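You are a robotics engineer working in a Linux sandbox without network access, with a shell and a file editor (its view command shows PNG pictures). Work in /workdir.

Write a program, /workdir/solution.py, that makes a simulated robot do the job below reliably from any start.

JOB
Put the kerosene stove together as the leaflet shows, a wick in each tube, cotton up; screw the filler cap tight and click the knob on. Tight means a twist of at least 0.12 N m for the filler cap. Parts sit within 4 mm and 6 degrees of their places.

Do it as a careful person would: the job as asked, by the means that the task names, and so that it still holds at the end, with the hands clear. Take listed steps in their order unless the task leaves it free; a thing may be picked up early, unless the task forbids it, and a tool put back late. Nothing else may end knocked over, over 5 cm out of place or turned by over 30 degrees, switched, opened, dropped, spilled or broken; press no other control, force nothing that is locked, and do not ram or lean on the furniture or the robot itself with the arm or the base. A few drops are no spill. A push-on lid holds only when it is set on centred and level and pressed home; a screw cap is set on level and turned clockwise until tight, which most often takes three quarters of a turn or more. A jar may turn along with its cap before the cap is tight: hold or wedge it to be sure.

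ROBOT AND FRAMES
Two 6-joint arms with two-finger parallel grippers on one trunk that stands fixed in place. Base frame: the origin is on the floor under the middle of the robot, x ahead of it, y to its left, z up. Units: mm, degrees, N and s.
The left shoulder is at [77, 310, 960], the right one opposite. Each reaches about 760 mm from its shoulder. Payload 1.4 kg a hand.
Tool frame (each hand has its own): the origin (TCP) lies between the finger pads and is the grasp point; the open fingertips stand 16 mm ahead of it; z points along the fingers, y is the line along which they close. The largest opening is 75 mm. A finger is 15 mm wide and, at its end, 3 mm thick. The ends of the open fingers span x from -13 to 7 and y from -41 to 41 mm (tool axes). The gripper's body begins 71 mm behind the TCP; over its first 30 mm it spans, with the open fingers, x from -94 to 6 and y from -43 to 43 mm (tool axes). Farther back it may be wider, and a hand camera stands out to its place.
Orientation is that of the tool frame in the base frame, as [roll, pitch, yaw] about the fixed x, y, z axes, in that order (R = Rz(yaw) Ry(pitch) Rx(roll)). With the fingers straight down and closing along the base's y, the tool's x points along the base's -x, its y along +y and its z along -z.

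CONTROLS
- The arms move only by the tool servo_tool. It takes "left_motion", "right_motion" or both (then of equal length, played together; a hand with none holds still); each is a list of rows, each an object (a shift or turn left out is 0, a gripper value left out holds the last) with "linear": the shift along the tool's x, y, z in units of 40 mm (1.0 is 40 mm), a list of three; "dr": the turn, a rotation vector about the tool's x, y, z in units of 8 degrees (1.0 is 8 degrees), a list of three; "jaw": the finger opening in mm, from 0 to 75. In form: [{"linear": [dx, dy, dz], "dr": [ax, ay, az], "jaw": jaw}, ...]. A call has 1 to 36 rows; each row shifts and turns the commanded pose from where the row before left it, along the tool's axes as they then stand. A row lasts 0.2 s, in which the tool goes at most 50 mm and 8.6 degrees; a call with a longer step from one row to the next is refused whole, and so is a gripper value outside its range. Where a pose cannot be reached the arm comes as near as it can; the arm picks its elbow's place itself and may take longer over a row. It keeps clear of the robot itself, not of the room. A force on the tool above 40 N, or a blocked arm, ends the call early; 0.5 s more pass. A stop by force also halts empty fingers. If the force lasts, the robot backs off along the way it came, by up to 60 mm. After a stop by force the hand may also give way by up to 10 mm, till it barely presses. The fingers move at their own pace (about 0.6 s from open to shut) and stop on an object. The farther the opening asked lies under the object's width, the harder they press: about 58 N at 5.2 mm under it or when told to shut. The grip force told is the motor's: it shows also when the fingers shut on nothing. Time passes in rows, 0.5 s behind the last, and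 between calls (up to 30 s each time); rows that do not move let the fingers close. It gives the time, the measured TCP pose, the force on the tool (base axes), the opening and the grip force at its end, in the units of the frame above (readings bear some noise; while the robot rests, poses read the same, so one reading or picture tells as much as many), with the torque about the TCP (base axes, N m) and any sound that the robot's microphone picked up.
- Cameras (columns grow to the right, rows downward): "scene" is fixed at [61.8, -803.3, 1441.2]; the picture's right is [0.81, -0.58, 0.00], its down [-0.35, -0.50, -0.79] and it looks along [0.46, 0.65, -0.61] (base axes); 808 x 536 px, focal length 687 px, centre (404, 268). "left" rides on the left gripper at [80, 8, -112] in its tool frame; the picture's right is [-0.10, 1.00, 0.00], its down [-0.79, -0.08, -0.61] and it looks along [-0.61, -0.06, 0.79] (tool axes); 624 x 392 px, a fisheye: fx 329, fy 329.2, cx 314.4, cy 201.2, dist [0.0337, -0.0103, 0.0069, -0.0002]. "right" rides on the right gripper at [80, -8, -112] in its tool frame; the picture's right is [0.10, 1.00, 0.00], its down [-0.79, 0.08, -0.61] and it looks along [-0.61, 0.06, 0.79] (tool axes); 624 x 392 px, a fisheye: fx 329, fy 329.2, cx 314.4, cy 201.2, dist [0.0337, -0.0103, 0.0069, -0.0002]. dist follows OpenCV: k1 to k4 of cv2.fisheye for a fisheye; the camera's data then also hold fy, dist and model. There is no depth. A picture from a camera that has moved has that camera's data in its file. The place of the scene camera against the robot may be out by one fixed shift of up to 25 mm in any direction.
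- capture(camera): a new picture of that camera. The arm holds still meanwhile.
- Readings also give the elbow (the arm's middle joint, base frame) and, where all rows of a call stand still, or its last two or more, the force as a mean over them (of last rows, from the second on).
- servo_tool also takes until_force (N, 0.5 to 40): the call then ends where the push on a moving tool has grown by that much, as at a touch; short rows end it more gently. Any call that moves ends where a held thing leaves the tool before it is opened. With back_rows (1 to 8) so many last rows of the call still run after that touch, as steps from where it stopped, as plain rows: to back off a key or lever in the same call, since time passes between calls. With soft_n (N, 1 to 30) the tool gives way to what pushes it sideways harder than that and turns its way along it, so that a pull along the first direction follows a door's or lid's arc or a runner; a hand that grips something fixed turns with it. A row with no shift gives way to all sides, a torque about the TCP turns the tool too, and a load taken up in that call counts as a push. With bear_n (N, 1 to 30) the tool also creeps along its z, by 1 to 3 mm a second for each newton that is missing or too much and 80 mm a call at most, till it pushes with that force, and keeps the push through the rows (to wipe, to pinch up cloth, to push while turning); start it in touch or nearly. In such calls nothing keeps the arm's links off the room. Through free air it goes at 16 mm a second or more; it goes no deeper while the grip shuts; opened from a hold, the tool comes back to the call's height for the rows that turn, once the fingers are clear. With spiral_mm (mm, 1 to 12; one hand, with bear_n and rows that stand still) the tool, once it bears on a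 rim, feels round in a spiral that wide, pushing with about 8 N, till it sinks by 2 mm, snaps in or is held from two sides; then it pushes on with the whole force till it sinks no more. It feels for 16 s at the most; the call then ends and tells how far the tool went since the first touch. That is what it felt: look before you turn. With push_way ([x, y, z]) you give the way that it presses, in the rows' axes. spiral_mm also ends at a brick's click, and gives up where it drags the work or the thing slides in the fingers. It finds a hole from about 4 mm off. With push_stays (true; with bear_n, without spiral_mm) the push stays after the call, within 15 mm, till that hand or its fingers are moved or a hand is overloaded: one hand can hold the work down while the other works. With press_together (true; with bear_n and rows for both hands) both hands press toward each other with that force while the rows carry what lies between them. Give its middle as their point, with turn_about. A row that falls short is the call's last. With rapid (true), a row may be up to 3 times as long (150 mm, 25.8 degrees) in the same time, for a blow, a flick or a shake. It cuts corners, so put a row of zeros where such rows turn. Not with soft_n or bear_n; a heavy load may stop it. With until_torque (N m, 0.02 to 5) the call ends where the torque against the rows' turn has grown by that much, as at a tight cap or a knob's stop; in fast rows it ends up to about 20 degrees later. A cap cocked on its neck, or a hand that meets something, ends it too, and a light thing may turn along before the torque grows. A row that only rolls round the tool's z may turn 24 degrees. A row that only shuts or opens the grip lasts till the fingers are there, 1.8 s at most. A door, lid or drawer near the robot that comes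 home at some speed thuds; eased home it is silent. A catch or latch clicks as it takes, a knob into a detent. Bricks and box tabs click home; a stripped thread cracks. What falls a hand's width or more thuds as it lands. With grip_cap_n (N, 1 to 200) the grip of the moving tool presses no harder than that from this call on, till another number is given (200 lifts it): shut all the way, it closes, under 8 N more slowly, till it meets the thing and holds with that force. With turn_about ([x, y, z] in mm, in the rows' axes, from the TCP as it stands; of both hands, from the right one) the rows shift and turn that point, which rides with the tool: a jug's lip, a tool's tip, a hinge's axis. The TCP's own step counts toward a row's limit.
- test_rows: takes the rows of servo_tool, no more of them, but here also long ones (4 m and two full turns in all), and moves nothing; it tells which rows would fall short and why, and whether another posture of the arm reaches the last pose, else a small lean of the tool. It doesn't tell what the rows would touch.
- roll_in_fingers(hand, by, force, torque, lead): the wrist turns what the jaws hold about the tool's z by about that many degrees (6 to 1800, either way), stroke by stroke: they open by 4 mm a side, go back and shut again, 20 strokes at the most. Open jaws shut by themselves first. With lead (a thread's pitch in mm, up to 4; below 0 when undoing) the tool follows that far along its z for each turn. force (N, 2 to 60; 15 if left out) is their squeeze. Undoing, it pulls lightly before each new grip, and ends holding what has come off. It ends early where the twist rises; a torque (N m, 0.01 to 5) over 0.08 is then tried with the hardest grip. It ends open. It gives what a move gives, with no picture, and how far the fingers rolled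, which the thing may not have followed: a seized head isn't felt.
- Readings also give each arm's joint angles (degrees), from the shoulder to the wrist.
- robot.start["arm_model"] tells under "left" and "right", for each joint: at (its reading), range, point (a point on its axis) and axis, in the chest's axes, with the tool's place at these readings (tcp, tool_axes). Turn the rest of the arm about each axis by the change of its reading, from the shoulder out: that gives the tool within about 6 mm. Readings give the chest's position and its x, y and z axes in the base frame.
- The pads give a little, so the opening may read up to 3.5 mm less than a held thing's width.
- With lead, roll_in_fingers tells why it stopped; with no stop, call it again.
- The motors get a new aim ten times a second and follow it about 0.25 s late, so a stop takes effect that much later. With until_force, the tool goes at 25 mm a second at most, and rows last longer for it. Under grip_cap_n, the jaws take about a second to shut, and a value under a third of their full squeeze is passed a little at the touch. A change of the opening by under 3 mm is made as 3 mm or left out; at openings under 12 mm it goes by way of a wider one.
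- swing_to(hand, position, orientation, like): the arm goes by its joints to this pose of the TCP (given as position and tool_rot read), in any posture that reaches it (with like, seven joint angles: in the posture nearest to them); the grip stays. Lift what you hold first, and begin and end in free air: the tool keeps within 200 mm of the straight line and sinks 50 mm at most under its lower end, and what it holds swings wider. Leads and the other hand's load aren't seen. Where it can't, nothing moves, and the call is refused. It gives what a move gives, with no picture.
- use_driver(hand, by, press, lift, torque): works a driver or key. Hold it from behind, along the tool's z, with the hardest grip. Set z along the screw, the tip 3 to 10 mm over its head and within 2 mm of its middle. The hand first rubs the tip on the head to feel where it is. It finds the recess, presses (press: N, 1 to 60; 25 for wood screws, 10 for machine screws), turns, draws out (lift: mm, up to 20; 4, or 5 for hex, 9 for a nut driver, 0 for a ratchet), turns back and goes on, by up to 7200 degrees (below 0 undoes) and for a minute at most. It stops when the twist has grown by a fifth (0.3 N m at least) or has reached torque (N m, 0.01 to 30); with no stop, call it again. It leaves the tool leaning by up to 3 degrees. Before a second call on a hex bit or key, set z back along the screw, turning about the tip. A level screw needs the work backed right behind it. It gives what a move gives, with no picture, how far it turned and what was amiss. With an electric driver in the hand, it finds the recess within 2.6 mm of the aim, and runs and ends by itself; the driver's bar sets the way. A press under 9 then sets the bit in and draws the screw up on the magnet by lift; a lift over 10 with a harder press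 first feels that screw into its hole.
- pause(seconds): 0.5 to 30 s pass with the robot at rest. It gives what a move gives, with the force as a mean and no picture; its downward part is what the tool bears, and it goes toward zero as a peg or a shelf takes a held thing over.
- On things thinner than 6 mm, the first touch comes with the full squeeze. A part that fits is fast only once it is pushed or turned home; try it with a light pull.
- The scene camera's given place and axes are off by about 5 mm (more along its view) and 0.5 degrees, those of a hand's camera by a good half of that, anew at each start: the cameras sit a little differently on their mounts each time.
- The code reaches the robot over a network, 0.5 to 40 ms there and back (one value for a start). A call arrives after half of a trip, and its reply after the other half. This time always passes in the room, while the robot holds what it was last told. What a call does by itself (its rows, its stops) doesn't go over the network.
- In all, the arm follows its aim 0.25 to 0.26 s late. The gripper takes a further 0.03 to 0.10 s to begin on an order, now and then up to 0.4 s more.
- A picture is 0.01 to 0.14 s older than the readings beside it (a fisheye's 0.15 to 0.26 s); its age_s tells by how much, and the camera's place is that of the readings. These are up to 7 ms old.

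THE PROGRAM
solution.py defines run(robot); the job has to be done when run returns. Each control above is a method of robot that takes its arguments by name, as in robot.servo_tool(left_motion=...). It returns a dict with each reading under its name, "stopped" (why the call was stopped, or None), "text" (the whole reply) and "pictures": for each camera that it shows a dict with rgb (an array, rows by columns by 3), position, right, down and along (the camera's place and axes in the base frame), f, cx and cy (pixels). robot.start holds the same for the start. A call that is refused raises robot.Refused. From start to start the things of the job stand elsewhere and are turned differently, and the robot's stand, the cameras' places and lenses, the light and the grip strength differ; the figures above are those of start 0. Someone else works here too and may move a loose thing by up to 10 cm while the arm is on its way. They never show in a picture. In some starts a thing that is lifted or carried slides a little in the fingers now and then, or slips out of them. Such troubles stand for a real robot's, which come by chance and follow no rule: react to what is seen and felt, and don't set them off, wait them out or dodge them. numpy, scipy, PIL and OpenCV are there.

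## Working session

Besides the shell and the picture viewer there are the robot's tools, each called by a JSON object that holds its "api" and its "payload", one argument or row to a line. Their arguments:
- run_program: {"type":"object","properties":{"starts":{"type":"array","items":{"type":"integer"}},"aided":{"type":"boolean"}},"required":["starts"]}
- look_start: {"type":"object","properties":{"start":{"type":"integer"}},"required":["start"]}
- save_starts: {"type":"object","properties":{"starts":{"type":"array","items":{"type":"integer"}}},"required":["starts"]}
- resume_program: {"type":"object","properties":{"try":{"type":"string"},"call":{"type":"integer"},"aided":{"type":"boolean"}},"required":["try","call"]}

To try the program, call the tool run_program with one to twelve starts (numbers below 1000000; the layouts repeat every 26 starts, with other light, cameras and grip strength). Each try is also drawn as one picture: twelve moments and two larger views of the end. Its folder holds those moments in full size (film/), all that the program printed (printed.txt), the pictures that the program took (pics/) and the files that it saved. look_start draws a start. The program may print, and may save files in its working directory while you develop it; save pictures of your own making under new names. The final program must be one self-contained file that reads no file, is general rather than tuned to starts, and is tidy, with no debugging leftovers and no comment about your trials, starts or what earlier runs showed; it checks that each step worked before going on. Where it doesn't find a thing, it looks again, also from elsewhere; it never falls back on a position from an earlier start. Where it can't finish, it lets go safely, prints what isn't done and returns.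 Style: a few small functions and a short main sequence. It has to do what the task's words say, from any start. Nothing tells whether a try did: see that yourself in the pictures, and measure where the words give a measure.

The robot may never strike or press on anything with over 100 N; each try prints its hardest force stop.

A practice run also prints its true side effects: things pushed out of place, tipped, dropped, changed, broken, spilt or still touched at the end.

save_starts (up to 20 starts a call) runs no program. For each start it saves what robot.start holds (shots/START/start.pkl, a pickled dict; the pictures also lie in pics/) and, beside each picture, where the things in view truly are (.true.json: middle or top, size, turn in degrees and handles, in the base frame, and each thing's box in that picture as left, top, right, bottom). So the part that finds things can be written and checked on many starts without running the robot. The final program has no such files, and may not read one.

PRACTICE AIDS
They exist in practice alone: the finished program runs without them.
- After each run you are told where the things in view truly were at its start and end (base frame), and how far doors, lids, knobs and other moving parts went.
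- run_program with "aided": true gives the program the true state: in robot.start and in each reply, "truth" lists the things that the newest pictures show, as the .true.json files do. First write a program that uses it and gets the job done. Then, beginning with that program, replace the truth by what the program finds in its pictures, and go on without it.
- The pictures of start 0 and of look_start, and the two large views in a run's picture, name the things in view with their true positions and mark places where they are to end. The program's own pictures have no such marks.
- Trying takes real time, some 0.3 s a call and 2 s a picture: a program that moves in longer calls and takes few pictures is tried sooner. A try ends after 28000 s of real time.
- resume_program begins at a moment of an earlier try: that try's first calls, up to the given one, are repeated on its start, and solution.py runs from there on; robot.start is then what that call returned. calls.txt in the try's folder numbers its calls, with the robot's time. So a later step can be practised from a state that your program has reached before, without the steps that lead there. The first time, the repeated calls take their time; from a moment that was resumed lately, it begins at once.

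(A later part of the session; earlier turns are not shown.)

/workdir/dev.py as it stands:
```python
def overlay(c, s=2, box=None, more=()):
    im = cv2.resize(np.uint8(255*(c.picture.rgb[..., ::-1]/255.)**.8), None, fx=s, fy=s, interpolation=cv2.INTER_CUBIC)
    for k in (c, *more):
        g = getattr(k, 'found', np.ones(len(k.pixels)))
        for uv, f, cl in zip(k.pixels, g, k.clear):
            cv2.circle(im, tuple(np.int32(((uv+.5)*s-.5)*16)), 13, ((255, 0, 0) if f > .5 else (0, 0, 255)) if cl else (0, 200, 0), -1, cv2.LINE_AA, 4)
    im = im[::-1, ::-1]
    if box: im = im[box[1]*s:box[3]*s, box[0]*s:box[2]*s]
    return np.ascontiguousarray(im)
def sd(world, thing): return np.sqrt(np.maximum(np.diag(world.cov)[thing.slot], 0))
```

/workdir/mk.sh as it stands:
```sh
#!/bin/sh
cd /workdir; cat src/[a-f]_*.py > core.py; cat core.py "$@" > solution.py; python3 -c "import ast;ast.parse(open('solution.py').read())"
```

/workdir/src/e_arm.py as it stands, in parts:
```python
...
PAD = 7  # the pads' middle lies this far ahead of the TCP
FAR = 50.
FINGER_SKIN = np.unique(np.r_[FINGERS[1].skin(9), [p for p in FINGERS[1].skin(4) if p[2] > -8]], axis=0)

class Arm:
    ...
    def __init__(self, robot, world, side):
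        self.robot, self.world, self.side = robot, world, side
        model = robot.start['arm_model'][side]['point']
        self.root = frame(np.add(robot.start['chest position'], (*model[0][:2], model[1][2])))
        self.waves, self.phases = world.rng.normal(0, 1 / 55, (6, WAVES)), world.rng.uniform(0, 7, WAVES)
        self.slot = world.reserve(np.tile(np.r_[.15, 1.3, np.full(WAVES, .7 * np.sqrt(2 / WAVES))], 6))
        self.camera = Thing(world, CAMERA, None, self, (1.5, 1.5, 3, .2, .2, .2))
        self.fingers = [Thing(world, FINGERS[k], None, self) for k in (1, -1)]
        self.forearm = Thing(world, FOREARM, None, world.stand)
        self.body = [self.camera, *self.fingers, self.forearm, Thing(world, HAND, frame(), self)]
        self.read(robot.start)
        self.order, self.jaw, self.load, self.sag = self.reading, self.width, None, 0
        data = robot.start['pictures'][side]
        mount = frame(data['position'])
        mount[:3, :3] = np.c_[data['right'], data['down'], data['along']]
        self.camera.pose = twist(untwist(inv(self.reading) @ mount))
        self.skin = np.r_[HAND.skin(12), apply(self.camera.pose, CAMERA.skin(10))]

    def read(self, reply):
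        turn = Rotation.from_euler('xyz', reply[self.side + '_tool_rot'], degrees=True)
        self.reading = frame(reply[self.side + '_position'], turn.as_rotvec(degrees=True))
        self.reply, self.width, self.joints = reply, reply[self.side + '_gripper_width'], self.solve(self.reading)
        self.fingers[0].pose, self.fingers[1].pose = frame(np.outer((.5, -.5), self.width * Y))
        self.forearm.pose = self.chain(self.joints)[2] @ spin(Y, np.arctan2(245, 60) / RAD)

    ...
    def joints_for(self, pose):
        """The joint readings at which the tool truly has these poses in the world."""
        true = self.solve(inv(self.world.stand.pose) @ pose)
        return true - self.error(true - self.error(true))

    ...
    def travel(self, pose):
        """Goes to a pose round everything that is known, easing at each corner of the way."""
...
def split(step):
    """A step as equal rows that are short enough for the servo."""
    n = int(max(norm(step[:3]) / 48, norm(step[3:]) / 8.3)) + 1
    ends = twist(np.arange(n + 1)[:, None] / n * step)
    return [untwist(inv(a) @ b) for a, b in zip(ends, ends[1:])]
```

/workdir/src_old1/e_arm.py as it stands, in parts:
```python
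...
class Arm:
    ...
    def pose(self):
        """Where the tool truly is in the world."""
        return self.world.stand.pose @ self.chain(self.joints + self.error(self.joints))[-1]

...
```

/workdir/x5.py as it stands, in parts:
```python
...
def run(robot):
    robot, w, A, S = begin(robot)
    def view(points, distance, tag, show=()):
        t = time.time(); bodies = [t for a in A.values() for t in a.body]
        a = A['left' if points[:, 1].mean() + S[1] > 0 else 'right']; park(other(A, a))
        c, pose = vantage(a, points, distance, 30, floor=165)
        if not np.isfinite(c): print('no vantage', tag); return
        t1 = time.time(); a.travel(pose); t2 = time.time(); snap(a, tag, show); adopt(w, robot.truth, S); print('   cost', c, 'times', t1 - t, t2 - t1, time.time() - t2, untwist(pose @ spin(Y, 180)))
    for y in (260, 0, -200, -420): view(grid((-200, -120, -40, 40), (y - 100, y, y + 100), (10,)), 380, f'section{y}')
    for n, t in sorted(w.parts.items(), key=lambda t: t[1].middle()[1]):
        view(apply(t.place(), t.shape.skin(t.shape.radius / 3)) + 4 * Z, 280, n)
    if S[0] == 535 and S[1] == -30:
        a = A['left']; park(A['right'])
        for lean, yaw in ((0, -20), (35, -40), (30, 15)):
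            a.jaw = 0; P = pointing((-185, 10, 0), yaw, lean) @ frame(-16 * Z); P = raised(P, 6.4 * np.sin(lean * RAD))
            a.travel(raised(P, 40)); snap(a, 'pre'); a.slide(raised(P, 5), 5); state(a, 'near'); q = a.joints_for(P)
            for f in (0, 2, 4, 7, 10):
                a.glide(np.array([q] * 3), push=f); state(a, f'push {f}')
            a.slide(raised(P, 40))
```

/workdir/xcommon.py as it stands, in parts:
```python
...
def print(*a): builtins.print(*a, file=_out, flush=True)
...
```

View /workdir/v/a.jpg

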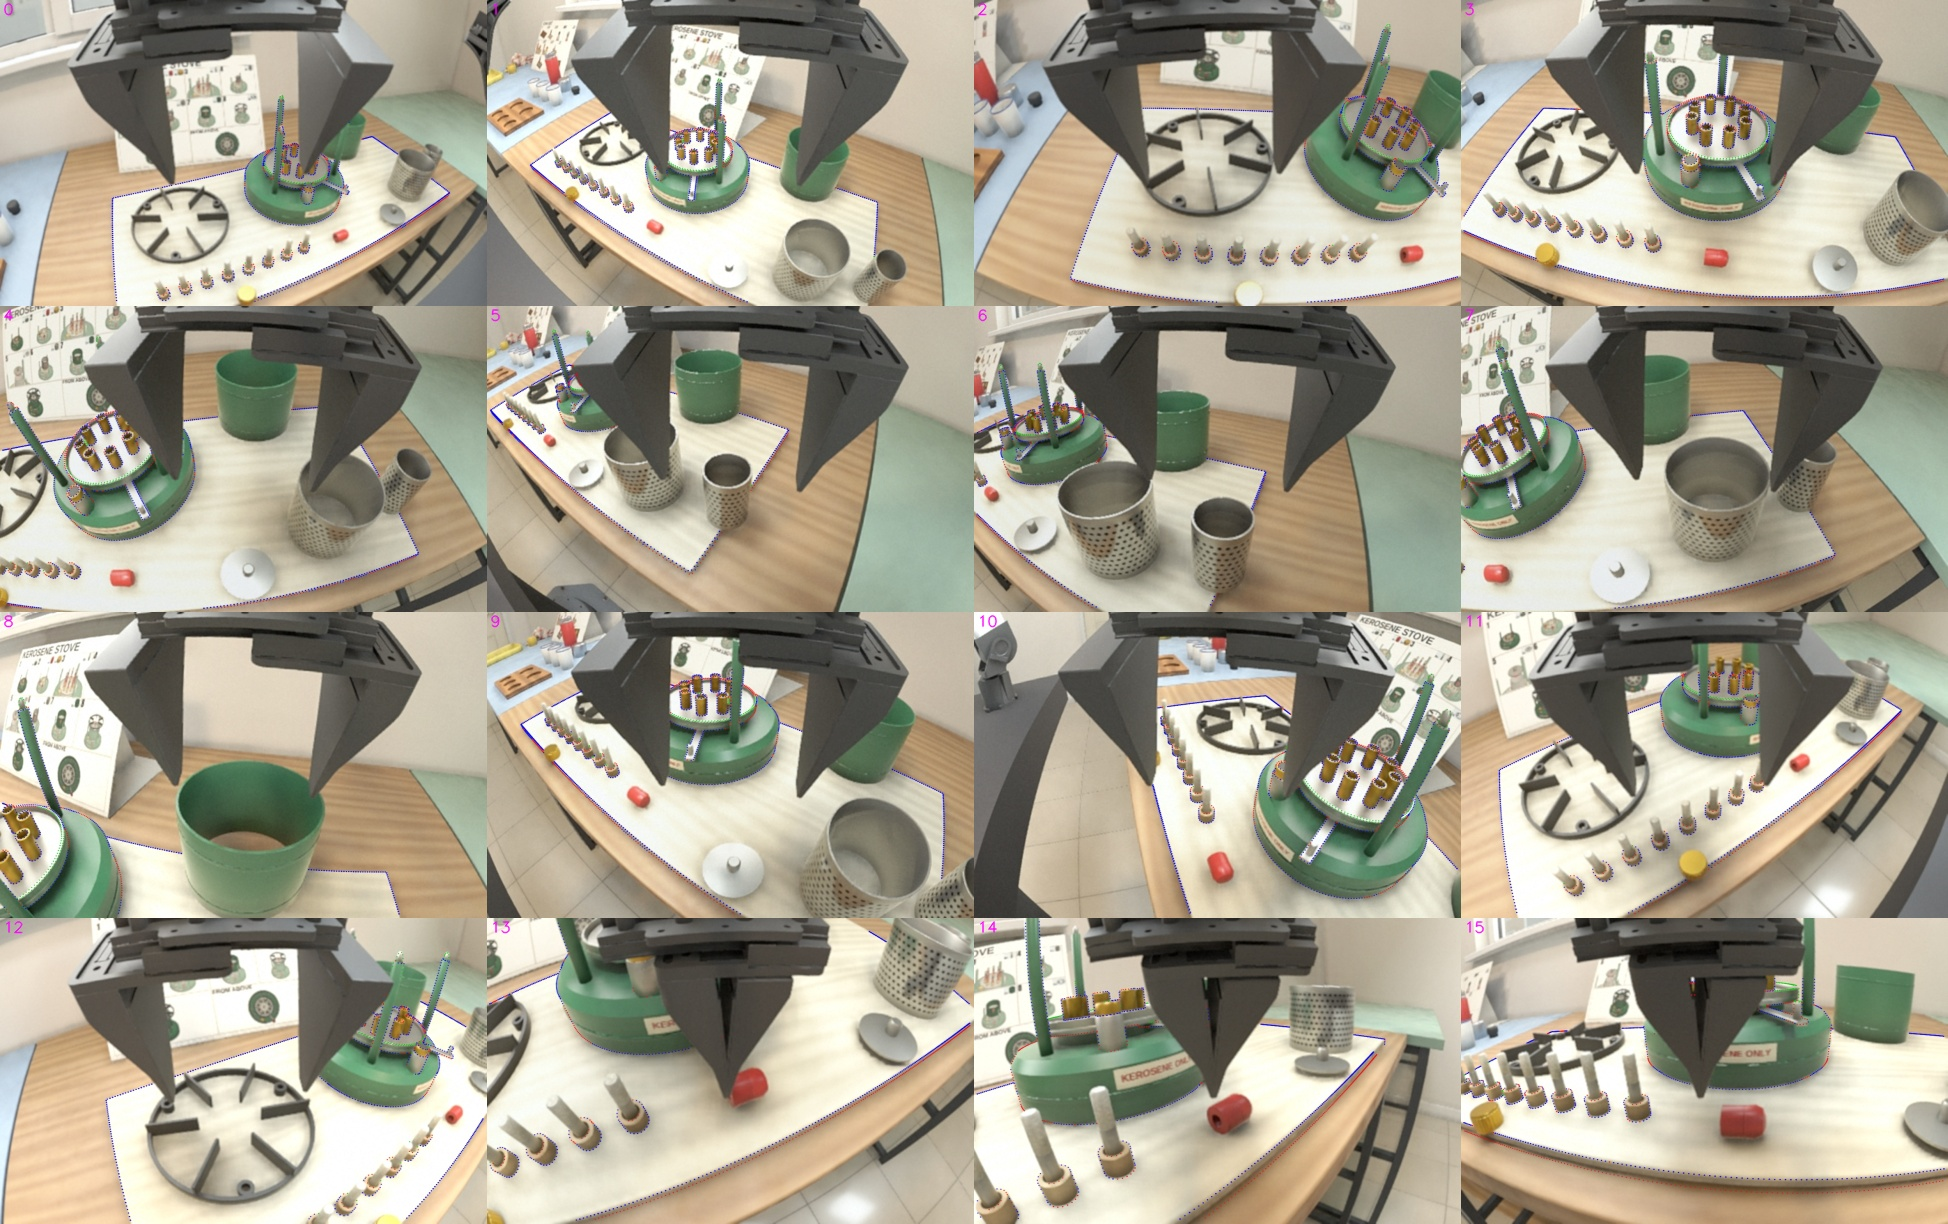

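```bash
cd /workdir && python3 - <<'E'
p='x5.py'; s=open(p).read()
s=s[:s.index("    if S[0] == 535")]
open(p,'w').write(s)
E
./mk.sh dev.py xcommon.py x5.py
```

```text
(no output)
```

{"api": "run_program", "payload": {
  "starts": [3,9,12,13,16,22,24,25,4,7],
  "aided": true
}}

```text
start 3: the program ran to its end; ended at 61 s after 31 calls; force stops 0; side effects: none; picture: runs/014_start3/film.png
truly, at the start (base frame, mm): stove wick middle [375.0, 305.0, 778.0], turned -90.0 degrees; stove wick middle [375.0, 267.0, 778.0], turned -90.0 degrees; stove wick middle [375.0, 229.0, 778.0], turned -90.0 degrees; stove wick middle [375.0, 191.0, 778.0], turned -90.0 degrees; stove wick middle [375.0, 153.0, 778.0], turned -90.0 degrees; stove wick middle [375.0, 115.0, 778.0], turned -90.0 degrees; stove wick middle [375.0, 77.0, 778.0], turned -90.0 degrees; stove wick middle [375.0, 39.0, 778.0], turned -90.0 degrees; inner burner sleeve middle [539.0, -438.0, 796.0], turned -87.0 degrees; outer burner sleeve middle [397.0, -347.0, 800.0], turned 85.0 degrees; heat shield middle [672.0, -257.0, 807.0], turned -150.0 degrees; flame spreader middle [440.0, -197.0, 766.0], turned -81.0 degrees; pan support middle [567.0, 278.0, 765.0], turned 13.0 degrees; filler cap middle [331.0, -34.0, 761.0], turned -13.0 degrees; lever knob middle [293.0, -221.0, 754.0], turned -180.0 degrees; cream work board middle [490.0, -30.0, 753.0], turned -90.0 degrees
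truly, at the end (base frame, mm): stove wick middle [375.0, 305.0, 778.0], turned -90.0 degrees; stove wick middle [375.0, 267.0, 778.0], turned -90.0 degrees; stove wick middle [375.0, 229.0, 778.0], turned -90.0 degrees; stove wick middle [375.0, 191.0, 778.0], turned -90.0 degrees; stove wick middle [375.0, 153.0, 778.0], turned -90.0 degrees; stove wick middle [375.0, 115.0, 778.0], turned -90.0 degrees; stove wick middle [375.0, 77.0, 778.0], turned -90.0 degrees; stove wick middle [375.0, 39.0, 778.0], turned -90.0 degrees; inner burner sleeve middle [539.0, -438.0, 796.0], turned -87.0 degrees; outer burner sleeve middle [397.0, -347.0, 800.0], turned 85.0 degrees; heat shield middle [672.0, -257.0, 807.0], turned -150.0 degrees; flame spreader middle [440.0, -197.0, 766.0], turned -81.0 degrees; pan support middle [567.0, 278.0, 765.0], turned 13.0 degrees; filler cap middle [331.0, -34.0, 761.0], turned -13.0 degrees; lever knob middle [293.0, -221.0, 754.0], turned -180.0 degrees; stove tank middle [533.0, -30.0, 855.0], turned -90.0 degrees

start 9: the program crashed; ended at 0 s after 1 calls; force stops 0; side effects: none; picture: runs/014_start9/film.png
truly, at the start (base frame, mm): stove wick middle [375.0, 205.0, 778.0], turned -90.0 degrees; stove wick middle [375.0, 167.0, 778.0], turned -90.0 degrees; stove wick middle [375.0, 129.0, 778.0], turned -90.0 degrees; stove wick middle [375.0, 91.0, 778.0], turned -90.0 degrees; stove wick middle [375.0, 53.0, 778.0], turned -90.0 degrees; stove wick middle [375.0, 15.0, 778.0], turned -90.0 degrees; stove wick middle [375.0, -23.0, 778.0], turned -90.0 degrees; stove wick middle [375.0, -61.0, 778.0], turned -90.0 degrees; inner burner sleeve middle [557.0, -616.0, 770.0], turned -175.0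 degrees; outer burner sleeve middle [397.0, -483.0, 800.0], turned 162.0 degrees; heat shield middle [573.0, -367.0, 808.0], turned 25.0 degrees; flame spreader middle [420.0, -295.0, 766.0], turned -90.0 degrees; pan support middle [553.0, 164.0, 765.0], turned -117.0 degrees; filler cap middle [325.0, -105.0, 761.0], turned 123.0 degrees; lever knob middle [302.0, 64.0, 751.0], turned -175.0 degrees; chai holder middle [430.0, 690.0, 749.0], turned -90.0 degrees
truly, at the end (base frame, mm): stove wick middle [375.0, 205.0, 778.0], turned -90.0 degrees; stove wick middle [375.0, 167.0, 778.0], turned -90.0 degrees; stove wick middle [375.0, 129.0, 778.0], turned -90.0 degrees; stove wick middle [375.0, 91.0, 778.0], turned -90.0 degrees; stove wick middle [375.0, 53.0, 778.0], turned -90.0 degrees; stove wick middle [375.0, 15.0, 778.0], turned -90.0 degrees; stove wick middle [375.0, -23.0, 778.0], turned -90.0 degrees; stove wick middle [375.0, -61.0, 778.0], turned -90.0 degrees; inner burner sleeve middle [557.0, -616.0, 770.0], turned -175.0 degrees; outer burner sleeve middle [397.0, -483.0, 800.0], turned 162.0 degrees; heat shield middle [573.0, -367.0, 808.0], turned 25.0 degrees; flame spreader middle [420.0, -295.0, 766.0], turned -90.0 degrees; pan support middle [553.0, 164.0, 765.0], turned -117.0 degrees; filler cap middle [325.0, -105.0, 761.0], turned 123.0 degrees; lever knob middle [302.0, 64.0, 751.0], turned -175.0 degrees; chai holder middle [430.0, 690.0, 749.0], turned -90.0 degrees
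Traceback (most recent call last):
  File "solution.py", line 822, in run
    try: body(robot)
         ~~~~^^^^^^^
  File "solution.py", line 829, in run
    robot, w, A, S = begin(robot)
                     ~~~~~^^^^^^^
  File "solution.py", line 802, in begin
    for a in sorted(A.values(), key=lambda a: -abs(a.reading[1, 3])): a.travel(a.home)
                                                                      ~~~~~~~~^^^^^^^^
  File "solution.py", line 659, in travel
    if not self.glide(np.array(joints)):
           ~~~~~~~~~~^^^^^^^^^^^^^^^^^^
  File "solution.py", line 665, in glide
    return self.send(joints + self.bend(joints, push) + self.sag + FRICTION * way, **options)
           ~~~~~~~~~^^^^^^^^^^^^^^^^^^^^^^^^^^^^^^^^^^^^^^^^^^^^^^^^^^^^^^^^^^^^^^^^^^^^^^^^^
  File "solution.py", line 598, in send
    self.read(self.robot.servo_tool(**{self.side + '_motion': rows[k:k + 36]}, **options))
              ~~~~~~~~~~~~~~~~~~~~~^^^^^^^^^^^^^^^^^^^^^^^^^^^^^^^^^^^^^^^^^^^^^^^^^^^^^^
  File "solution.py", line 761, in f
    s.n += 1; return getattr(s.r, k)(**kw)
                     ~~~~~~~~~~~~~~~^^^^^^
Refused: 75.1 is not a number from 0 to 75

start 12: the program crashed; ended at 43 s after 19 calls; force stops 0; side effects: none; picture: runs/014_start12/film.png
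truly, at the start (base frame, mm): stove wick middle [275.0, 355.0, 778.0], turned -90.0 degrees; stove wick middle [275.0, 317.0, 778.0], turned -90.0 degrees; stove wick middle [275.0, 279.0, 778.0], turned -90.0 degrees; stove wick middle [275.0, 241.0, 778.0], turned -90.0 degrees; stove wick middle [275.0, 203.0, 778.0], turned -90.0 degrees; stove wick middle [275.0, 165.0, 778.0], turned -90.0 degrees; stove wick middle [275.0, 127.0, 778.0], turned -90.0 degrees; stove wick middle [275.0, 89.0, 778.0], turned -90.0 degrees; inner burner sleeve middle [322.0, -363.0, 796.0], turned -33.0 degrees; outer burner sleeve middle [250.0, -223.0, 800.0], turned -30.0 degrees; heat shield middle [435.0, -203.0, 808.0], turned 93.0 degrees; flame spreader middle [224.0, 32.0, 766.0], turned -88.0 degrees; pan support middle [422.0, 369.0, 765.0], turned -168.0 degrees; filler cap middle [205.0, 114.0, 755.0], turned 96.0 degrees; lever knob middle [237.0, -102.0, 763.0], turned -68.0 degrees; stove tank middle [433.0, 20.0, 855.0], turned -90.0 degrees
truly, at the end (base frame, mm): stove wick middle [275.0, 355.0, 778.0], turned -90.0 degrees; stove wick middle [275.0, 317.0, 778.0], turned -90.0 degrees; stove wick middle [275.0, 279.0, 778.0], turned -90.0 degrees; stove wick middle [275.0, 241.0, 778.0], turned -90.0 degrees; stove wick middle [275.0, 203.0, 778.0], turned -90.0 degrees; stove wick middle [275.0, 165.0, 778.0], turned -90.0 degrees; stove wick middle [275.0, 127.0, 778.0], turned -90.0 degrees; stove wick middle [275.0, 89.0, 778.0], turned -90.0 degrees; inner burner sleeve middle [322.0, -363.0, 796.0], turned -33.0 degrees; outer burner sleeve middle [250.0, -223.0, 800.0], turned -30.0 degrees; heat shield middle [435.0, -203.0, 808.0], turned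 93.0 degrees; flame spreader middle [224.0, 32.0, 766.0], turned -88.0 degrees; pan support middle [422.0, 369.0, 765.0], turned -168.0 degrees; filler cap middle [205.0, 114.0, 755.0], turned 96.0 degrees; lever knob middle [237.0, -102.0, 763.0], turned -68.0 degrees; cream work board middle [390.0, 20.0, 753.0], turned -90.0 degrees
Traceback (most recent call last):
  File "solution.py", line 822, in run
    try: body(robot)
         ~~~~^^^^^^^
  File "solution.py", line 838, in run
    view(apply(t.place(), t.shape.skin(t.shape.radius / 3)) + 4 * Z, 280, n)
    ~~~~^^^^^^^^^^^^^^^^^^^^^^^^^^^^^^^^^^^^^^^^^^^^^^^^^^^^^^^^^^^^^^^^^^^^
  File "solution.py", line 835, in view
    t1 = time.time(); a.travel(pose); t2 = time.time(); snap(a, tag, show); adopt(w, robot.truth, S); print('   cost', c, 'times', t1 - t, t2 - t1, time.time() - t2, untwist(pose @ spin(Y, 180)))
                      ~~~~~~~~^^^^^^
  File "solution.py", line 660, in travel
    raise Trouble(f'the {self.side} arm was stopped: {self.reply["stopped"] or "out of reach"}')
<run_path>.Trouble: the right arm was stopped: out of reach

start 13: the program crashed; ended at 0 s after 1 calls; force stops 0; side effects: none; picture: runs/014_start13/film.png
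truly, at the start (base frame, mm): stove wick middle [325.0, 305.0, 778.0], turned -90.0 degrees; stove wick middle [325.0, 267.0, 778.0], turned -90.0 degrees; stove wick middle [325.0, 229.0, 778.0], turned -90.0 degrees; stove wick middle [325.0, 191.0, 778.0], turned -90.0 degrees; stove wick middle [325.0, 153.0, 778.0], turned -90.0 degrees; stove wick middle [325.0, 115.0, 778.0], turned -90.0 degrees; stove wick middle [325.0, 77.0, 778.0], turned -90.0 degrees; stove wick middle [325.0, 39.0, 778.0], turned -90.0 degrees; inner burner sleeve middle [523.0, -437.0, 796.0], turned -38.0 degrees; outer burner sleeve middle [355.0, -315.0, 800.0], turned -90.0 degrees; heat shield middle [548.0, -258.0, 808.0], turned 84.0 degrees; flame spreader middle [301.0, -195.0, 766.0], turned -163.0 degrees; pan support middle [509.0, 241.0, 765.0], turned -178.0 degrees; filler cap middle [259.0, -7.0, 755.0], turned 31.0 degrees; lever knob middle [397.0, -449.0, 763.0], turned 63.0 degrees; stove tank middle [483.0, -30.0, 855.0], turned -90.0 degrees
truly, at the end (base frame, mm): stove wick middle [325.0, 305.0, 778.0], turned -90.0 degrees; stove wick middle [325.0, 267.0, 778.0], turned -90.0 degrees; stove wick middle [325.0, 229.0, 778.0], turned -90.0 degrees; stove wick middle [325.0, 191.0, 778.0], turned -90.0 degrees; stove wick middle [325.0, 153.0, 778.0], turned -90.0 degrees; stove wick middle [325.0, 115.0, 778.0], turned -90.0 degrees; stove wick middle [325.0, 77.0, 778.0], turned -90.0 degrees; stove wick middle [325.0, 39.0, 778.0], turned -90.0 degrees; inner burner sleeve middle [523.0, -437.0, 796.0], turned -38.0 degrees; outer burner sleeve middle [355.0, -315.0, 800.0], turned -90.0 degrees; heat shield middle [548.0, -258.0, 808.0], turned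 84.0 degrees; flame spreader middle [301.0, -195.0, 766.0], turned -163.0 degrees; pan support middle [509.0, 241.0, 765.0], turned -178.0 degrees; filler cap middle [259.0, -7.0, 755.0], turned 31.0 degrees; lever knob middle [397.0, -449.0, 763.0], turned 63.0 degrees; stove tank middle [483.0, -30.0, 855.0], turned -90.0 degrees
Traceback (most recent call last):
  File "solution.py", line 822, in run
    try: body(robot)
         ~~~~^^^^^^^
  File "solution.py", line 829, in run
    robot, w, A, S = begin(robot)
                     ~~~~~^^^^^^^
  File "solution.py", line 802, in begin
    for a in sorted(A.values(), key=lambda a: -abs(a.reading[1, 3])): a.travel(a.home)
                                                                      ~~~~~~~~^^^^^^^^
  File "solution.py", line 659, in travel
    if not self.glide(np.array(joints)):
           ~~~~~~~~~~^^^^^^^^^^^^^^^^^^
  File "solution.py", line 665, in glide
    return self.send(joints + self.bend(joints, push) + self.sag + FRICTION * way, **options)
           ~~~~~~~~~^^^^^^^^^^^^^^^^^^^^^^^^^^^^^^^^^^^^^^^^^^^^^^^^^^^^^^^^^^^^^^^^^^^^^^^^^
  File "solution.py", line 598, in send
    self.read(self.robot.servo_tool(**{self.side + '_motion': rows[k:k + 36]}, **options))
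              ~~~~~~~~~~~~~~~~~~~~~^^^^^^^^^^^^^^^^^^^^^^^^^^^^^^^^^^^^^^^^^^^^^^^^^^^^^^
  File "solution.py", line 761, in f
    s.n += 1; return getattr(s.r, k)(**kw)
                     ~~~~~~~~~~~~~~~^^^^^^
Refused: 75.1 is not a number from 0 to 75

start 16: the program ran to its end; ended at 70 s after 31 calls; force stops 0; side effects: none; picture: runs/014_start16/film.png
truly, at the start (base frame, mm): stove wick middle [325.0, 305.0, 778.0], turned -90.0 degrees; stove wick middle [325.0, 267.0, 778.0], turned -90.0 degrees; stove wick middle [325.0, 229.0, 778.0], turned -90.0 degrees; stove wick middle [325.0, 191.0, 778.0], turned -90.0 degrees; stove wick middle [325.0, 153.0, 778.0], turned -90.0 degrees; stove wick middle [325.0, 115.0, 778.0], turned -90.0 degrees; stove wick middle [325.0, 77.0, 778.0], turned -90.0 degrees; stove wick middle [325.0, 39.0, 778.0], turned -90.0 degrees; inner burner sleeve middle [485.0, -446.0, 796.0], turned -155.0 degrees; outer burner sleeve middle [323.0, -320.0, 800.0], turned 72.0 degrees; heat shield middle [621.0, -280.0, 807.0], turned -143.0 degrees; flame spreader middle [370.0, -195.0, 766.0], turned -90.0 degrees; pan support middle [492.0, 250.0, 765.0], turned -93.0 degrees; filler cap middle [257.0, 118.0, 755.0], turned -155.0 degrees; lever knob middle [320.0, -16.0, 763.0], turned 44.0 degrees; cream work board middle [440.0, -30.0, 753.0], turned -90.0 degrees
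truly, at the end (base frame, mm): stove wick middle [325.0, 305.0, 778.0], turned -90.0 degrees; stove wick middle [325.0, 267.0, 778.0], turned -90.0 degrees; stove wick middle [325.0, 229.0, 778.0], turned -90.0 degrees; stove wick middle [325.0, 191.0, 778.0], turned -90.0 degrees; stove wick middle [325.0, 153.0, 778.0], turned -90.0 degrees; stove wick middle [325.0, 115.0, 778.0], turned -90.0 degrees; stove wick middle [325.0, 77.0, 778.0], turned -90.0 degrees; stove wick middle [325.0, 39.0, 778.0], turned -90.0 degrees; inner burner sleeve middle [485.0, -446.0, 796.0], turned -155.0 degrees; outer burner sleeve middle [323.0, -320.0, 800.0], turned 72.0 degrees; heat shield middle [621.0, -280.0, 807.0], turned -143.0 degrees; flame spreader middle [370.0, -195.0, 766.0], turned -90.0 degrees; pan support middle [492.0, 250.0, 765.0], turned -93.0 degrees; filler cap middle [257.0, 118.0, 755.0], turned -155.0 degrees; lever knob middle [320.0, -16.0, 763.0], turned 44.0 degrees; stove tank middle [483.0, -30.0, 855.0], turned -90.0 degrees

start 22: the program ran to its end; ended at 62 s after 31 calls; force stops 0; side effects: none; picture: runs/014_start22/film.png
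truly, at the start (base frame, mm): stove wick middle [425.0, 255.0, 778.0], turned -90.0 degrees; stove wick middle [425.0, 217.0, 778.0], turned -90.0 degrees; stove wick middle [425.0, 179.0, 778.0], turned -90.0 degrees; stove wick middle [425.0, 141.0, 778.0], turned -90.0 degrees; stove wick middle [425.0, 103.0, 778.0], turned -90.0 degrees; stove wick middle [425.0, 65.0, 778.0], turned -90.0 degrees; stove wick middle [425.0, 27.0, 778.0], turned -90.0 degrees; stove wick middle [425.0, -11.0, 778.0], turned -90.0 degrees; inner burner sleeve middle [593.0, -573.0, 769.0], turned -173.0 degrees; outer burner sleeve middle [455.0, -365.0, 800.0], turned -90.0 degrees; heat shield middle [665.0, -315.0, 808.0], turned 139.0 degrees; flame spreader middle [470.0, -245.0, 766.0], turned -90.0 degrees; pan support middle [552.0, 250.0, 765.0], turned -178.0 degrees; filler cap middle [414.0, -135.0, 761.0], turned -179.0 degrees; lever knob middle [351.0, -347.0, 751.0], turned 33.0 degrees; cream work board middle [540.0, -80.0, 753.0], turned -90.0 degrees
truly, at the end (base frame, mm): stove wick middle [425.0, 255.0, 778.0], turned -90.0 degrees; stove wick middle [425.0, 217.0, 778.0], turned -90.0 degrees; stove wick middle [425.0, 179.0, 778.0], turned -90.0 degrees; stove wick middle [425.0, 141.0, 778.0], turned -90.0 degrees; stove wick middle [425.0, 103.0, 778.0], turned -90.0 degrees; stove wick middle [425.0, 65.0, 778.0], turned -90.0 degrees; stove wick middle [425.0, 27.0, 778.0], turned -90.0 degrees; stove wick middle [425.0, -11.0, 778.0], turned -90.0 degrees; inner burner sleeve middle [593.0, -573.0, 769.0], turned -173.0 degrees; outer burner sleeve middle [455.0, -365.0, 800.0], turned -90.0 degrees; heat shield middle [665.0, -315.0,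 808.0], turned 139.0 degrees; flame spreader middle [470.0, -245.0, 766.0], turned -90.0 degrees; pan support middle [552.0, 250.0, 765.0], turned -178.0 degrees; filler cap middle [414.0, -135.0, 761.0], turned -179.0 degrees; lever knob middle [351.0, -347.0, 751.0], turned 33.0 degrees; kerosene stove leaflet middle [858.0, 219.0, 873.0], turned -81.0 degrees

start 24: the program crashed; ended at 0 s after 1 calls; force stops 0; side effects: none; picture: runs/014_start24/film.png
truly, at the start (base frame, mm): stove wick middle [325.0, 255.0, 778.0], turned -90.0 degrees; stove wick middle [325.0, 217.0, 778.0], turned -90.0 degrees; stove wick middle [325.0, 179.0, 778.0], turned -90.0 degrees; stove wick middle [325.0, 141.0, 778.0], turned -90.0 degrees; stove wick middle [325.0, 103.0, 778.0], turned -90.0 degrees; stove wick middle [325.0, 65.0, 778.0], turned -90.0 degrees; stove wick middle [325.0, 27.0, 778.0], turned -90.0 degrees; stove wick middle [325.0, -11.0, 778.0], turned -90.0 degrees; inner burner sleeve middle [514.0, -565.0, 769.0], turned 6.0 degrees; outer burner sleeve middle [388.0, -462.0, 800.0], turned 18.0 degrees; heat shield middle [584.0, -330.0, 808.0], turned -79.0 degrees; flame spreader middle [307.0, -149.0, 766.0], turned 171.0 degrees; pan support middle [450.0, 236.0, 765.0], turned 91.0 degrees; filler cap middle [258.0, 7.0, 755.0], turned 114.0 degrees; lever knob middle [246.0, -74.0, 754.0], turned 176.0 degrees; stove tank middle [483.0, -80.0, 855.0], turned -90.0 degrees
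truly, at the end (base frame, mm): stove wick middle [325.0, 255.0, 778.0], turned -90.0 degrees; stove wick middle [325.0, 217.0, 778.0], turned -90.0 degrees; stove wick middle [325.0, 179.0, 778.0], turned -90.0 degrees; stove wick middle [325.0, 141.0, 778.0], turned -90.0 degrees; stove wick middle [325.0, 103.0, 778.0], turned -90.0 degrees; stove wick middle [325.0, 65.0, 778.0], turned -90.0 degrees; stove wick middle [325.0, 27.0, 778.0], turned -90.0 degrees; stove wick middle [325.0, -11.0, 778.0], turned -90.0 degrees; inner burner sleeve middle [514.0, -565.0, 769.0], turned 6.0 degrees; outer burner sleeve middle [388.0, -462.0, 800.0], turned 18.0 degrees; heat shield middle [584.0, -330.0, 808.0], turned -79.0 degrees; flame spreader middle [307.0, -149.0, 766.0], turned 171.0 degrees; pan support middle [450.0, 236.0, 765.0], turned 91.0 degrees; filler cap middle [258.0, 7.0, 755.0], turned 114.0 degrees; lever knob middle [246.0, -74.0, 754.0], turned 176.0 degrees; stove tank middle [483.0, -80.0, 855.0], turned -90.0 degrees
Traceback (most recent call last):
  File "solution.py", line 822, in run
    try: body(robot)
         ~~~~^^^^^^^
  File "solution.py", line 829, in run
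    robot, w, A, S = begin(robot)
                     ~~~~~^^^^^^^
  File "solution.py", line 802, in begin
    for a in sorted(A.values(), key=lambda a: -abs(a.reading[1, 3])): a.travel(a.home)
                                                                      ~~~~~~~~^^^^^^^^
  File "solution.py", line 659, in travel
    if not self.glide(np.array(joints)):
           ~~~~~~~~~~^^^^^^^^^^^^^^^^^^
  File "solution.py", line 665, in glide
    return self.send(joints + self.bend(joints, push) + self.sag + FRICTION * way, **options)
           ~~~~~~~~~^^^^^^^^^^^^^^^^^^^^^^^^^^^^^^^^^^^^^^^^^^^^^^^^^^^^^^^^^^^^^^^^^^^^^^^^^
  File "solution.py", line 598, in send
    self.read(self.robot.servo_tool(**{self.side + '_motion': rows[k:k + 36]}, **options))
              ~~~~~~~~~~~~~~~~~~~~~^^^^^^^^^^^^^^^^^^^^^^^^^^^^^^^^^^^^^^^^^^^^^^^^^^^^^^
  File "solution.py", line 761, in f
    s.n += 1; return getattr(s.r, k)(**kw)
                     ~~~~~~~~~~~~~~~^^^^^^
Refused: 75.1 is not a number from 0 to 75

start 25: the program crashed; ended at 27 s after 13 calls; force stops 0; side effects: none; picture: runs/014_start25/film.png
truly, at the start (base frame, mm): stove wick middle [275.0, 205.0, 778.0], turned -90.0 degrees; stove wick middle [275.0, 167.0, 778.0], turned -90.0 degrees; stove wick middle [275.0, 129.0, 778.0], turned -90.0 degrees; stove wick middle [275.0, 91.0, 778.0], turned -90.0 degrees; stove wick middle [275.0, 53.0, 778.0], turned -90.0 degrees; stove wick middle [275.0, 15.0, 778.0], turned -90.0 degrees; stove wick middle [275.0, -23.0, 778.0], turned -90.0 degrees; stove wick middle [275.0, -61.0, 778.0], turned -90.0 degrees; inner burner sleeve middle [434.0, -611.0, 769.0], turned 1.0 degrees; outer burner sleeve middle [282.0, -483.0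, 800.0], turned -27.0 degrees; heat shield middle [484.0, -402.0, 808.0], turned 15.0 degrees; flame spreader middle [320.0, -295.0, 766.0], turned -90.0 degrees; pan support middle [424.0, 107.0, 765.0], turned 1.0 degrees; filler cap middle [233.0, 48.0, 761.0], turned 169.0 degrees; lever knob middle [245.0, -103.0, 763.0], turned 86.0 degrees; stove tank middle [433.0, -130.0, 855.0], turned -90.0 degrees
truly, at the end (base frame, mm): stove wick middle [275.0, 205.0, 778.0], turned -90.0 degrees; stove wick middle [275.0, 167.0, 778.0], turned -90.0 degrees; stove wick middle [275.0, 129.0, 778.0], turned -90.0 degrees; stove wick middle [275.0, 91.0, 778.0], turned -90.0 degrees; stove wick middle [275.0, 53.0, 778.0], turned -90.0 degrees; stove wick middle [275.0, 15.0, 778.0], turned -90.0 degrees; stove wick middle [275.0, -23.0, 778.0], turned -90.0 degrees; stove wick middle [275.0, -61.0, 778.0], turned -90.0 degrees; inner burner sleeve middle [434.0, -611.0, 769.0], turned 1.0 degrees; outer burner sleeve middle [282.0, -483.0, 800.0], turned -27.0 degrees; heat shield middle [484.0, -402.0, 808.0], turned 15.0 degrees; flame spreader middle [320.0, -295.0, 766.0], turned -90.0 degrees; pan support middle [424.0, 107.0, 765.0], turned 1.0 degrees; filler cap middle [233.0, 48.0, 761.0], turned 169.0 degrees; lever knob middle [245.0, -103.0, 763.0], turned 86.0 degrees; cream work board middle [390.0, -130.0, 753.0], turned -90.0 degrees
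Traceback (most recent call last):
  File "solution.py", line 822, in run
    try: body(robot)
         ~~~~^^^^^^^
  File "solution.py", line 836, in run
    for y in (260, 0, -200, -420): view(grid((-200, -120, -40, 40), (y - 100, y, y + 100), (10,)), 380, f'section{y}')
                                   ~~~~^^^^^^^^^^^^^^^^^^^^^^^^^^^^^^^^^^^^^^^^^^^^^^^^^^^^^^^^^^^^^^^^^^^^^^^^^^^^^^^
  File "solution.py", line 835, in view
    t1 = time.time(); a.travel(pose); t2 = time.time(); snap(a, tag, show); adopt(w, robot.truth, S); print('   cost', c, 'times', t1 - t, t2 - t1, time.time() - t2, untwist(pose @ spin(Y, 180)))
                      ~~~~~~~~^^^^^^
  File "solution.py", line 660, in travel
    raise Trouble(f'the {self.side} arm was stopped: {self.reply["stopped"] or "out of reach"}')
<run_path>.Trouble: the right arm was stopped: out of reach

start 4: the program ran to its end; ended at 60 s after 31 calls; force stops 0; side effects: none; picture: runs/014_start4/film.png
truly, at the start (base frame, mm): stove wick middle [325.0, 155.0, 778.0], turned -90.0 degrees; stove wick middle [325.0, 117.0, 778.0], turned -90.0 degrees; stove wick middle [325.0, 79.0, 778.0], turned -90.0 degrees; stove wick middle [325.0, 41.0, 778.0], turned -90.0 degrees; stove wick middle [325.0, 3.0, 778.0], turned -90.0 degrees; stove wick middle [325.0, -35.0, 778.0], turned -90.0 degrees; stove wick middle [325.0, -73.0, 778.0], turned -90.0 degrees; stove wick middle [325.0, -111.0, 778.0], turned -90.0 degrees; inner burner sleeve middle [557.0, -532.0, 796.0], turned -143.0 degrees; outer burner sleeve middle [343.0, -435.0, 800.0], turned -147.0 degrees; heat shield middle [593.0, -382.0, 808.0], turned -94.0 degrees; flame spreader middle [386.0, -594.0, 766.0], turned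 -53.0 degrees; pan support middle [503.0, 73.0, 765.0], turned -90.0 degrees; filler cap middle [288.0, -133.0, 761.0], turned -118.0 degrees; lever knob middle [286.0, -297.0, 763.0], turned -40.0 degrees; stove tank middle [483.0, -180.0, 855.0], turned -90.0 degrees
truly, at the end (base frame, mm): stove wick middle [325.0, 155.0, 778.0], turned -90.0 degrees; stove wick middle [325.0, 117.0, 778.0], turned -90.0 degrees; stove wick middle [325.0, 79.0, 778.0], turned -90.0 degrees; stove wick middle [325.0, 41.0, 778.0], turned -90.0 degrees; stove wick middle [325.0, 3.0, 778.0], turned -90.0 degrees; stove wick middle [325.0, -35.0, 778.0], turned -90.0 degrees; stove wick middle [325.0, -73.0, 778.0], turned -90.0 degrees; stove wick middle [325.0, -111.0, 778.0], turned -90.0 degrees; inner burner sleeve middle [557.0, -532.0, 796.0], turned -143.0 degrees; outer burner sleeve middle [343.0, -435.0, 800.0], turned -147.0 degrees; heat shield middle [593.0, -382.0, 808.0], turned -94.0 degrees; flame spreader middle [386.0, -594.0, 766.0], turned -53.0 degrees; pan support middle [503.0, 73.0, 765.0], turned -90.0 degrees; filler cap middle [288.0, -133.0, 761.0], turned -118.0 degrees; lever knob middle [286.0, -297.0, 763.0], turned -40.0 degrees; kerosene stove leaflet middle [759.0, -11.0, 873.0], turned -81.0 degrees

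start 7: the program ran to its end; ended at 57 s after 31 calls; force stops 0; side effects: none; picture: runs/014_start7/film.png
truly, at the start (base frame, mm): stove wick middle [375.0, 305.0, 778.0], turned -90.0 degrees; stove wick middle [375.0, 267.0, 778.0], turned -90.0 degrees; stove wick middle [375.0, 229.0, 778.0], turned -90.0 degrees; stove wick middle [375.0, 191.0, 778.0], turned -90.0 degrees; stove wick middle [375.0, 153.0, 778.0], turned -90.0 degrees; stove wick middle [375.0, 115.0, 778.0], turned -90.0 degrees; stove wick middle [375.0, 77.0, 778.0], turned -90.0 degrees; stove wick middle [375.0, 39.0, 778.0], turned -90.0 degrees; inner burner sleeve middle [333.0, -208.0, 796.0], turned -162.0 degrees; outer burner sleeve middle [547.0, -424.0, 800.0], turned 66.0 degrees; heat shield middle [565.0, -250.0, 808.0], turned -90.0 degrees; flame spreader middle [420.0, -195.0, 766.0], turned -90.0 degrees; pan support middle [522.0, 309.0, 765.0], turned -102.0 degrees; filler cap middle [304.0, 181.0, 749.0], turned -32.0 degrees; lever knob middle [390.0, -389.0, 763.0], turned -23.0 degrees; cream work board middle [490.0, -30.0, 753.0], turned -90.0 degrees
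truly, at the end (base frame, mm): stove wick middle [375.0, 305.0, 778.0], turned -90.0 degrees; stove wick middle [375.0, 267.0, 778.0], turned -90.0 degrees; stove wick middle [375.0, 229.0, 778.0], turned -90.0 degrees; stove wick middle [375.0, 191.0, 778.0], turned -90.0 degrees; stove wick middle [375.0, 153.0, 778.0], turned -90.0 degrees; stove wick middle [375.0, 115.0, 778.0], turned -90.0 degrees; stove wick middle [375.0, 77.0, 778.0], turned -90.0 degrees; stove wick middle [375.0, 39.0, 778.0], turned -90.0 degrees; inner burner sleeve middle [333.0, -208.0, 796.0], turned -162.0 degrees; outer burner sleeve middle [547.0, -424.0, 800.0], turned 66.0 degrees; heat shield middle [565.0, -250.0, 808.0], turned -90.0 degrees; flame spreader middle [420.0, -195.0, 766.0], turned -90.0 degrees; pan support middle [522.0, 309.0, 765.0], turned -102.0 degrees; filler cap middle [304.0, 181.0, 749.0], turned -32.0 degrees; lever knob middle [390.0, -389.0, 763.0], turned -23.0 degrees; stove tank middle [533.0, -30.0, 855.0], turned -90.0 degrees
```

```bash
cd /workdir; python3 - <<'E'
p='src/e_arm.py'; s=open(p).read()
s=s.replace("self.order, self.jaw, self.load, self.sag = self.reading, self.width, None, 0","self.order, self.jaw, self.load, self.sag = self.reading, OPEN, None, 0")
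s=s.replace("FAR = 50.\n","OPEN = 75\nFAR = 50.\n")
open(p,'w').write(s)
p='xcommon.py'; s=open(p).read()
s=s.replace("""            s.n += 1; return getattr(s.r, k)(**kw)
""","""            s.n += 1; r = getattr(s.r, k)(**kw)
            if r.get('stopped') or 'short' in r['text']: print('   STOP call', s.n, k, r['stopped'], [l for l in r['text'].split('\\n') if not l.startswith(('left_', 'right_', 'chest', 'clock'))], r['left_joint angles'], r['right_joint angles'])
            return r
""")
open(p,'w').write(s)
p='x5.py'; s=open(p).read()
s=s.replace("t1 = time.time(); a.travel(pose); t2","""t1 = time.time()
        try: a.travel(pose)
        except Trouble as e: print(e, 'goal', a.joints_for(pose), 'at', a.joints, pose[:3, 3] + S)
        t2""")
open(p,'w').write(s)
E
./mk.sh dev.py xcommon.py x5.py
```

```text
(no output)
```

{"api": "run_program", "payload": {
  "starts": [25,12,24],
  "aided": true
}}

```text
start 25: the program ran to its end; ended at 66 s after 31 calls; force stops 0; side effects: none; picture: runs/015_start25/film.png
truly, at the start (base frame, mm): stove wick middle [275.0, 205.0, 778.0], turned -90.0 degrees; stove wick middle [275.0, 167.0, 778.0], turned -90.0 degrees; stove wick middle [275.0, 129.0, 778.0], turned -90.0 degrees; stove wick middle [275.0, 91.0, 778.0], turned -90.0 degrees; stove wick middle [275.0, 53.0, 778.0], turned -90.0 degrees; stove wick middle [275.0, 15.0, 778.0], turned -90.0 degrees; stove wick middle [275.0, -23.0, 778.0], turned -90.0 degrees; stove wick middle [275.0, -61.0, 778.0], turned -90.0 degrees; inner burner sleeve middle [434.0, -611.0, 769.0], turned 1.0 degrees; outer burner sleeve middle [282.0, -483.0, 800.0], turned -27.0 degrees; heat shield middle [484.0, -402.0, 808.0], turned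 15.0 degrees; flame spreader middle [320.0, -295.0, 766.0], turned -90.0 degrees; pan support middle [424.0, 107.0, 765.0], turned 1.0 degrees; filler cap middle [233.0, 48.0, 761.0], turned 169.0 degrees; lever knob middle [245.0, -103.0, 763.0], turned 86.0 degrees; stove tank middle [433.0, -130.0, 855.0], turned -90.0 degrees
truly, at the end (base frame, mm): stove wick middle [275.0, 205.0, 778.0], turned -90.0 degrees; stove wick middle [275.0, 167.0, 778.0], turned -90.0 degrees; stove wick middle [275.0, 129.0, 778.0], turned -90.0 degrees; stove wick middle [275.0, 91.0, 778.0], turned -90.0 degrees; stove wick middle [275.0, 53.0, 778.0], turned -90.0 degrees; stove wick middle [275.0, 15.0, 778.0], turned -90.0 degrees; stove wick middle [275.0, -23.0, 778.0], turned -90.0 degrees; stove wick middle [275.0, -61.0, 778.0], turned -90.0 degrees; inner burner sleeve middle [434.0, -611.0, 769.0], turned 1.0 degrees; outer burner sleeve middle [282.0, -483.0, 800.0], turned -27.0 degrees; heat shield middle [484.0, -402.0, 808.0], turned 15.0 degrees; flame spreader middle [320.0, -295.0, 766.0], turned -90.0 degrees; pan support middle [424.0, 107.0, 765.0], turned 1.0 degrees; filler cap middle [233.0, 48.0, 761.0], turned 169.0 degrees; lever knob middle [245.0, -103.0, 763.0], turned 86.0 degrees; stove tank middle [433.0, -130.0, 855.0], turned -90.0 degrees

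start 12: the program ran to its end; ended at 77 s after 31 calls; force stops 0; side effects: none; picture: runs/015_start12/film.png
truly, at the start (base frame, mm): stove wick middle [275.0, 355.0, 778.0], turned -90.0 degrees; stove wick middle [275.0, 317.0, 778.0], turned -90.0 degrees; stove wick middle [275.0, 279.0, 778.0], turned -90.0 degrees; stove wick middle [275.0, 241.0, 778.0], turned -90.0 degrees; stove wick middle [275.0, 203.0, 778.0], turned -90.0 degrees; stove wick middle [275.0, 165.0, 778.0], turned -90.0 degrees; stove wick middle [275.0, 127.0, 778.0], turned -90.0 degrees; stove wick middle [275.0, 89.0, 778.0], turned -90.0 degrees; inner burner sleeve middle [322.0, -363.0, 796.0], turned -33.0 degrees; outer burner sleeve middle [250.0, -223.0, 800.0], turned -30.0 degrees; heat shield middle [435.0, -203.0, 808.0], turned 93.0 degrees; flame spreader middle [224.0, 32.0, 766.0], turned -88.0 degrees; pan support middle [422.0, 369.0, 765.0], turned -168.0 degrees; filler cap middle [205.0, 114.0, 755.0], turned 96.0 degrees; lever knob middle [237.0, -102.0, 763.0], turned -68.0 degrees; stove tank middle [433.0, 20.0, 855.0], turned -90.0 degrees
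truly, at the end (base frame, mm): stove wick middle [275.0, 355.0, 778.0], turned -90.0 degrees; stove wick middle [275.0, 317.0, 778.0], turned -90.0 degrees; stove wick middle [275.0, 279.0, 778.0], turned -90.0 degrees; stove wick middle [275.0, 241.0, 778.0], turned -90.0 degrees; stove wick middle [275.0, 203.0, 778.0], turned -90.0 degrees; stove wick middle [275.0, 165.0, 778.0], turned -90.0 degrees; stove wick middle [275.0, 127.0, 778.0], turned -90.0 degrees; stove wick middle [275.0, 89.0, 778.0], turned -90.0 degrees; inner burner sleeve middle [322.0, -363.0, 796.0], turned -33.0 degrees; outer burner sleeve middle [250.0, -223.0, 800.0], turned -30.0 degrees; heat shield middle [435.0, -203.0, 808.0], turned 93.0 degrees; flame spreader middle [224.0, 32.0, 766.0], turned -88.0 degrees; pan support middle [422.0, 369.0, 765.0], turned -168.0 degrees; filler cap middle [205.0, 114.0, 755.0], turned 96.0 degrees; lever knob middle [237.0, -102.0, 763.0], turned -68.0 degrees; stove tank middle [433.0, 20.0, 855.0], turned -90.0 degrees

start 24: the program ran to its end; ended at 66 s after 31 calls; force stops 0; side effects: none; picture: runs/015_start24/film.png
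truly, at the start (base frame, mm): stove wick middle [325.0, 255.0, 778.0], turned -90.0 degrees; stove wick middle [325.0, 217.0, 778.0], turned -90.0 degrees; stove wick middle [325.0, 179.0, 778.0], turned -90.0 degrees; stove wick middle [325.0, 141.0, 778.0], turned -90.0 degrees; stove wick middle [325.0, 103.0, 778.0], turned -90.0 degrees; stove wick middle [325.0, 65.0, 778.0], turned -90.0 degrees; stove wick middle [325.0, 27.0, 778.0], turned -90.0 degrees; stove wick middle [325.0, -11.0, 778.0], turned -90.0 degrees; inner burner sleeve middle [514.0, -565.0, 769.0], turned 6.0 degrees; outer burner sleeve middle [388.0, -462.0, 800.0], turned 18.0 degrees; heat shield middle [584.0, -330.0, 808.0], turned -79.0 degrees; flame spreader middle [307.0, -149.0, 766.0], turned 171.0 degrees; pan support middle [450.0, 236.0, 765.0], turned 91.0 degrees; filler cap middle [258.0, 7.0, 755.0], turned 114.0 degrees; lever knob middle [246.0, -74.0, 754.0], turned 176.0 degrees; stove tank middle [483.0, -80.0, 855.0], turned -90.0 degrees
truly, at the end (base frame, mm): stove wick middle [325.0, 255.0, 778.0], turned -90.0 degrees; stove wick middle [325.0, 217.0, 778.0], turned -90.0 degrees; stove wick middle [325.0, 179.0, 778.0], turned -90.0 degrees; stove wick middle [325.0, 141.0, 778.0], turned -90.0 degrees; stove wick middle [325.0, 103.0, 778.0], turned -90.0 degrees; stove wick middle [325.0, 65.0, 778.0], turned -90.0 degrees; stove wick middle [325.0, 27.0, 778.0], turned -90.0 degrees; stove wick middle [325.0, -11.0, 778.0], turned -90.0 degrees; inner burner sleeve middle [514.0, -565.0, 769.0], turned 6.0 degrees; outer burner sleeve middle [388.0, -462.0, 800.0], turned 18.0 degrees; heat shield middle [584.0, -330.0, 808.0], turned -79.0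 degrees; flame spreader middle [307.0, -149.0, 766.0], turned 171.0 degrees; pan support middle [450.0, 236.0, 765.0], turned 91.0 degrees; filler cap middle [258.0, 7.0, 755.0], turned 114.0 degrees; lever knob middle [246.0, -74.0, 754.0], turned 176.0 degrees; stove tank middle [483.0, -80.0, 855.0], turned -90.0 degrees
```

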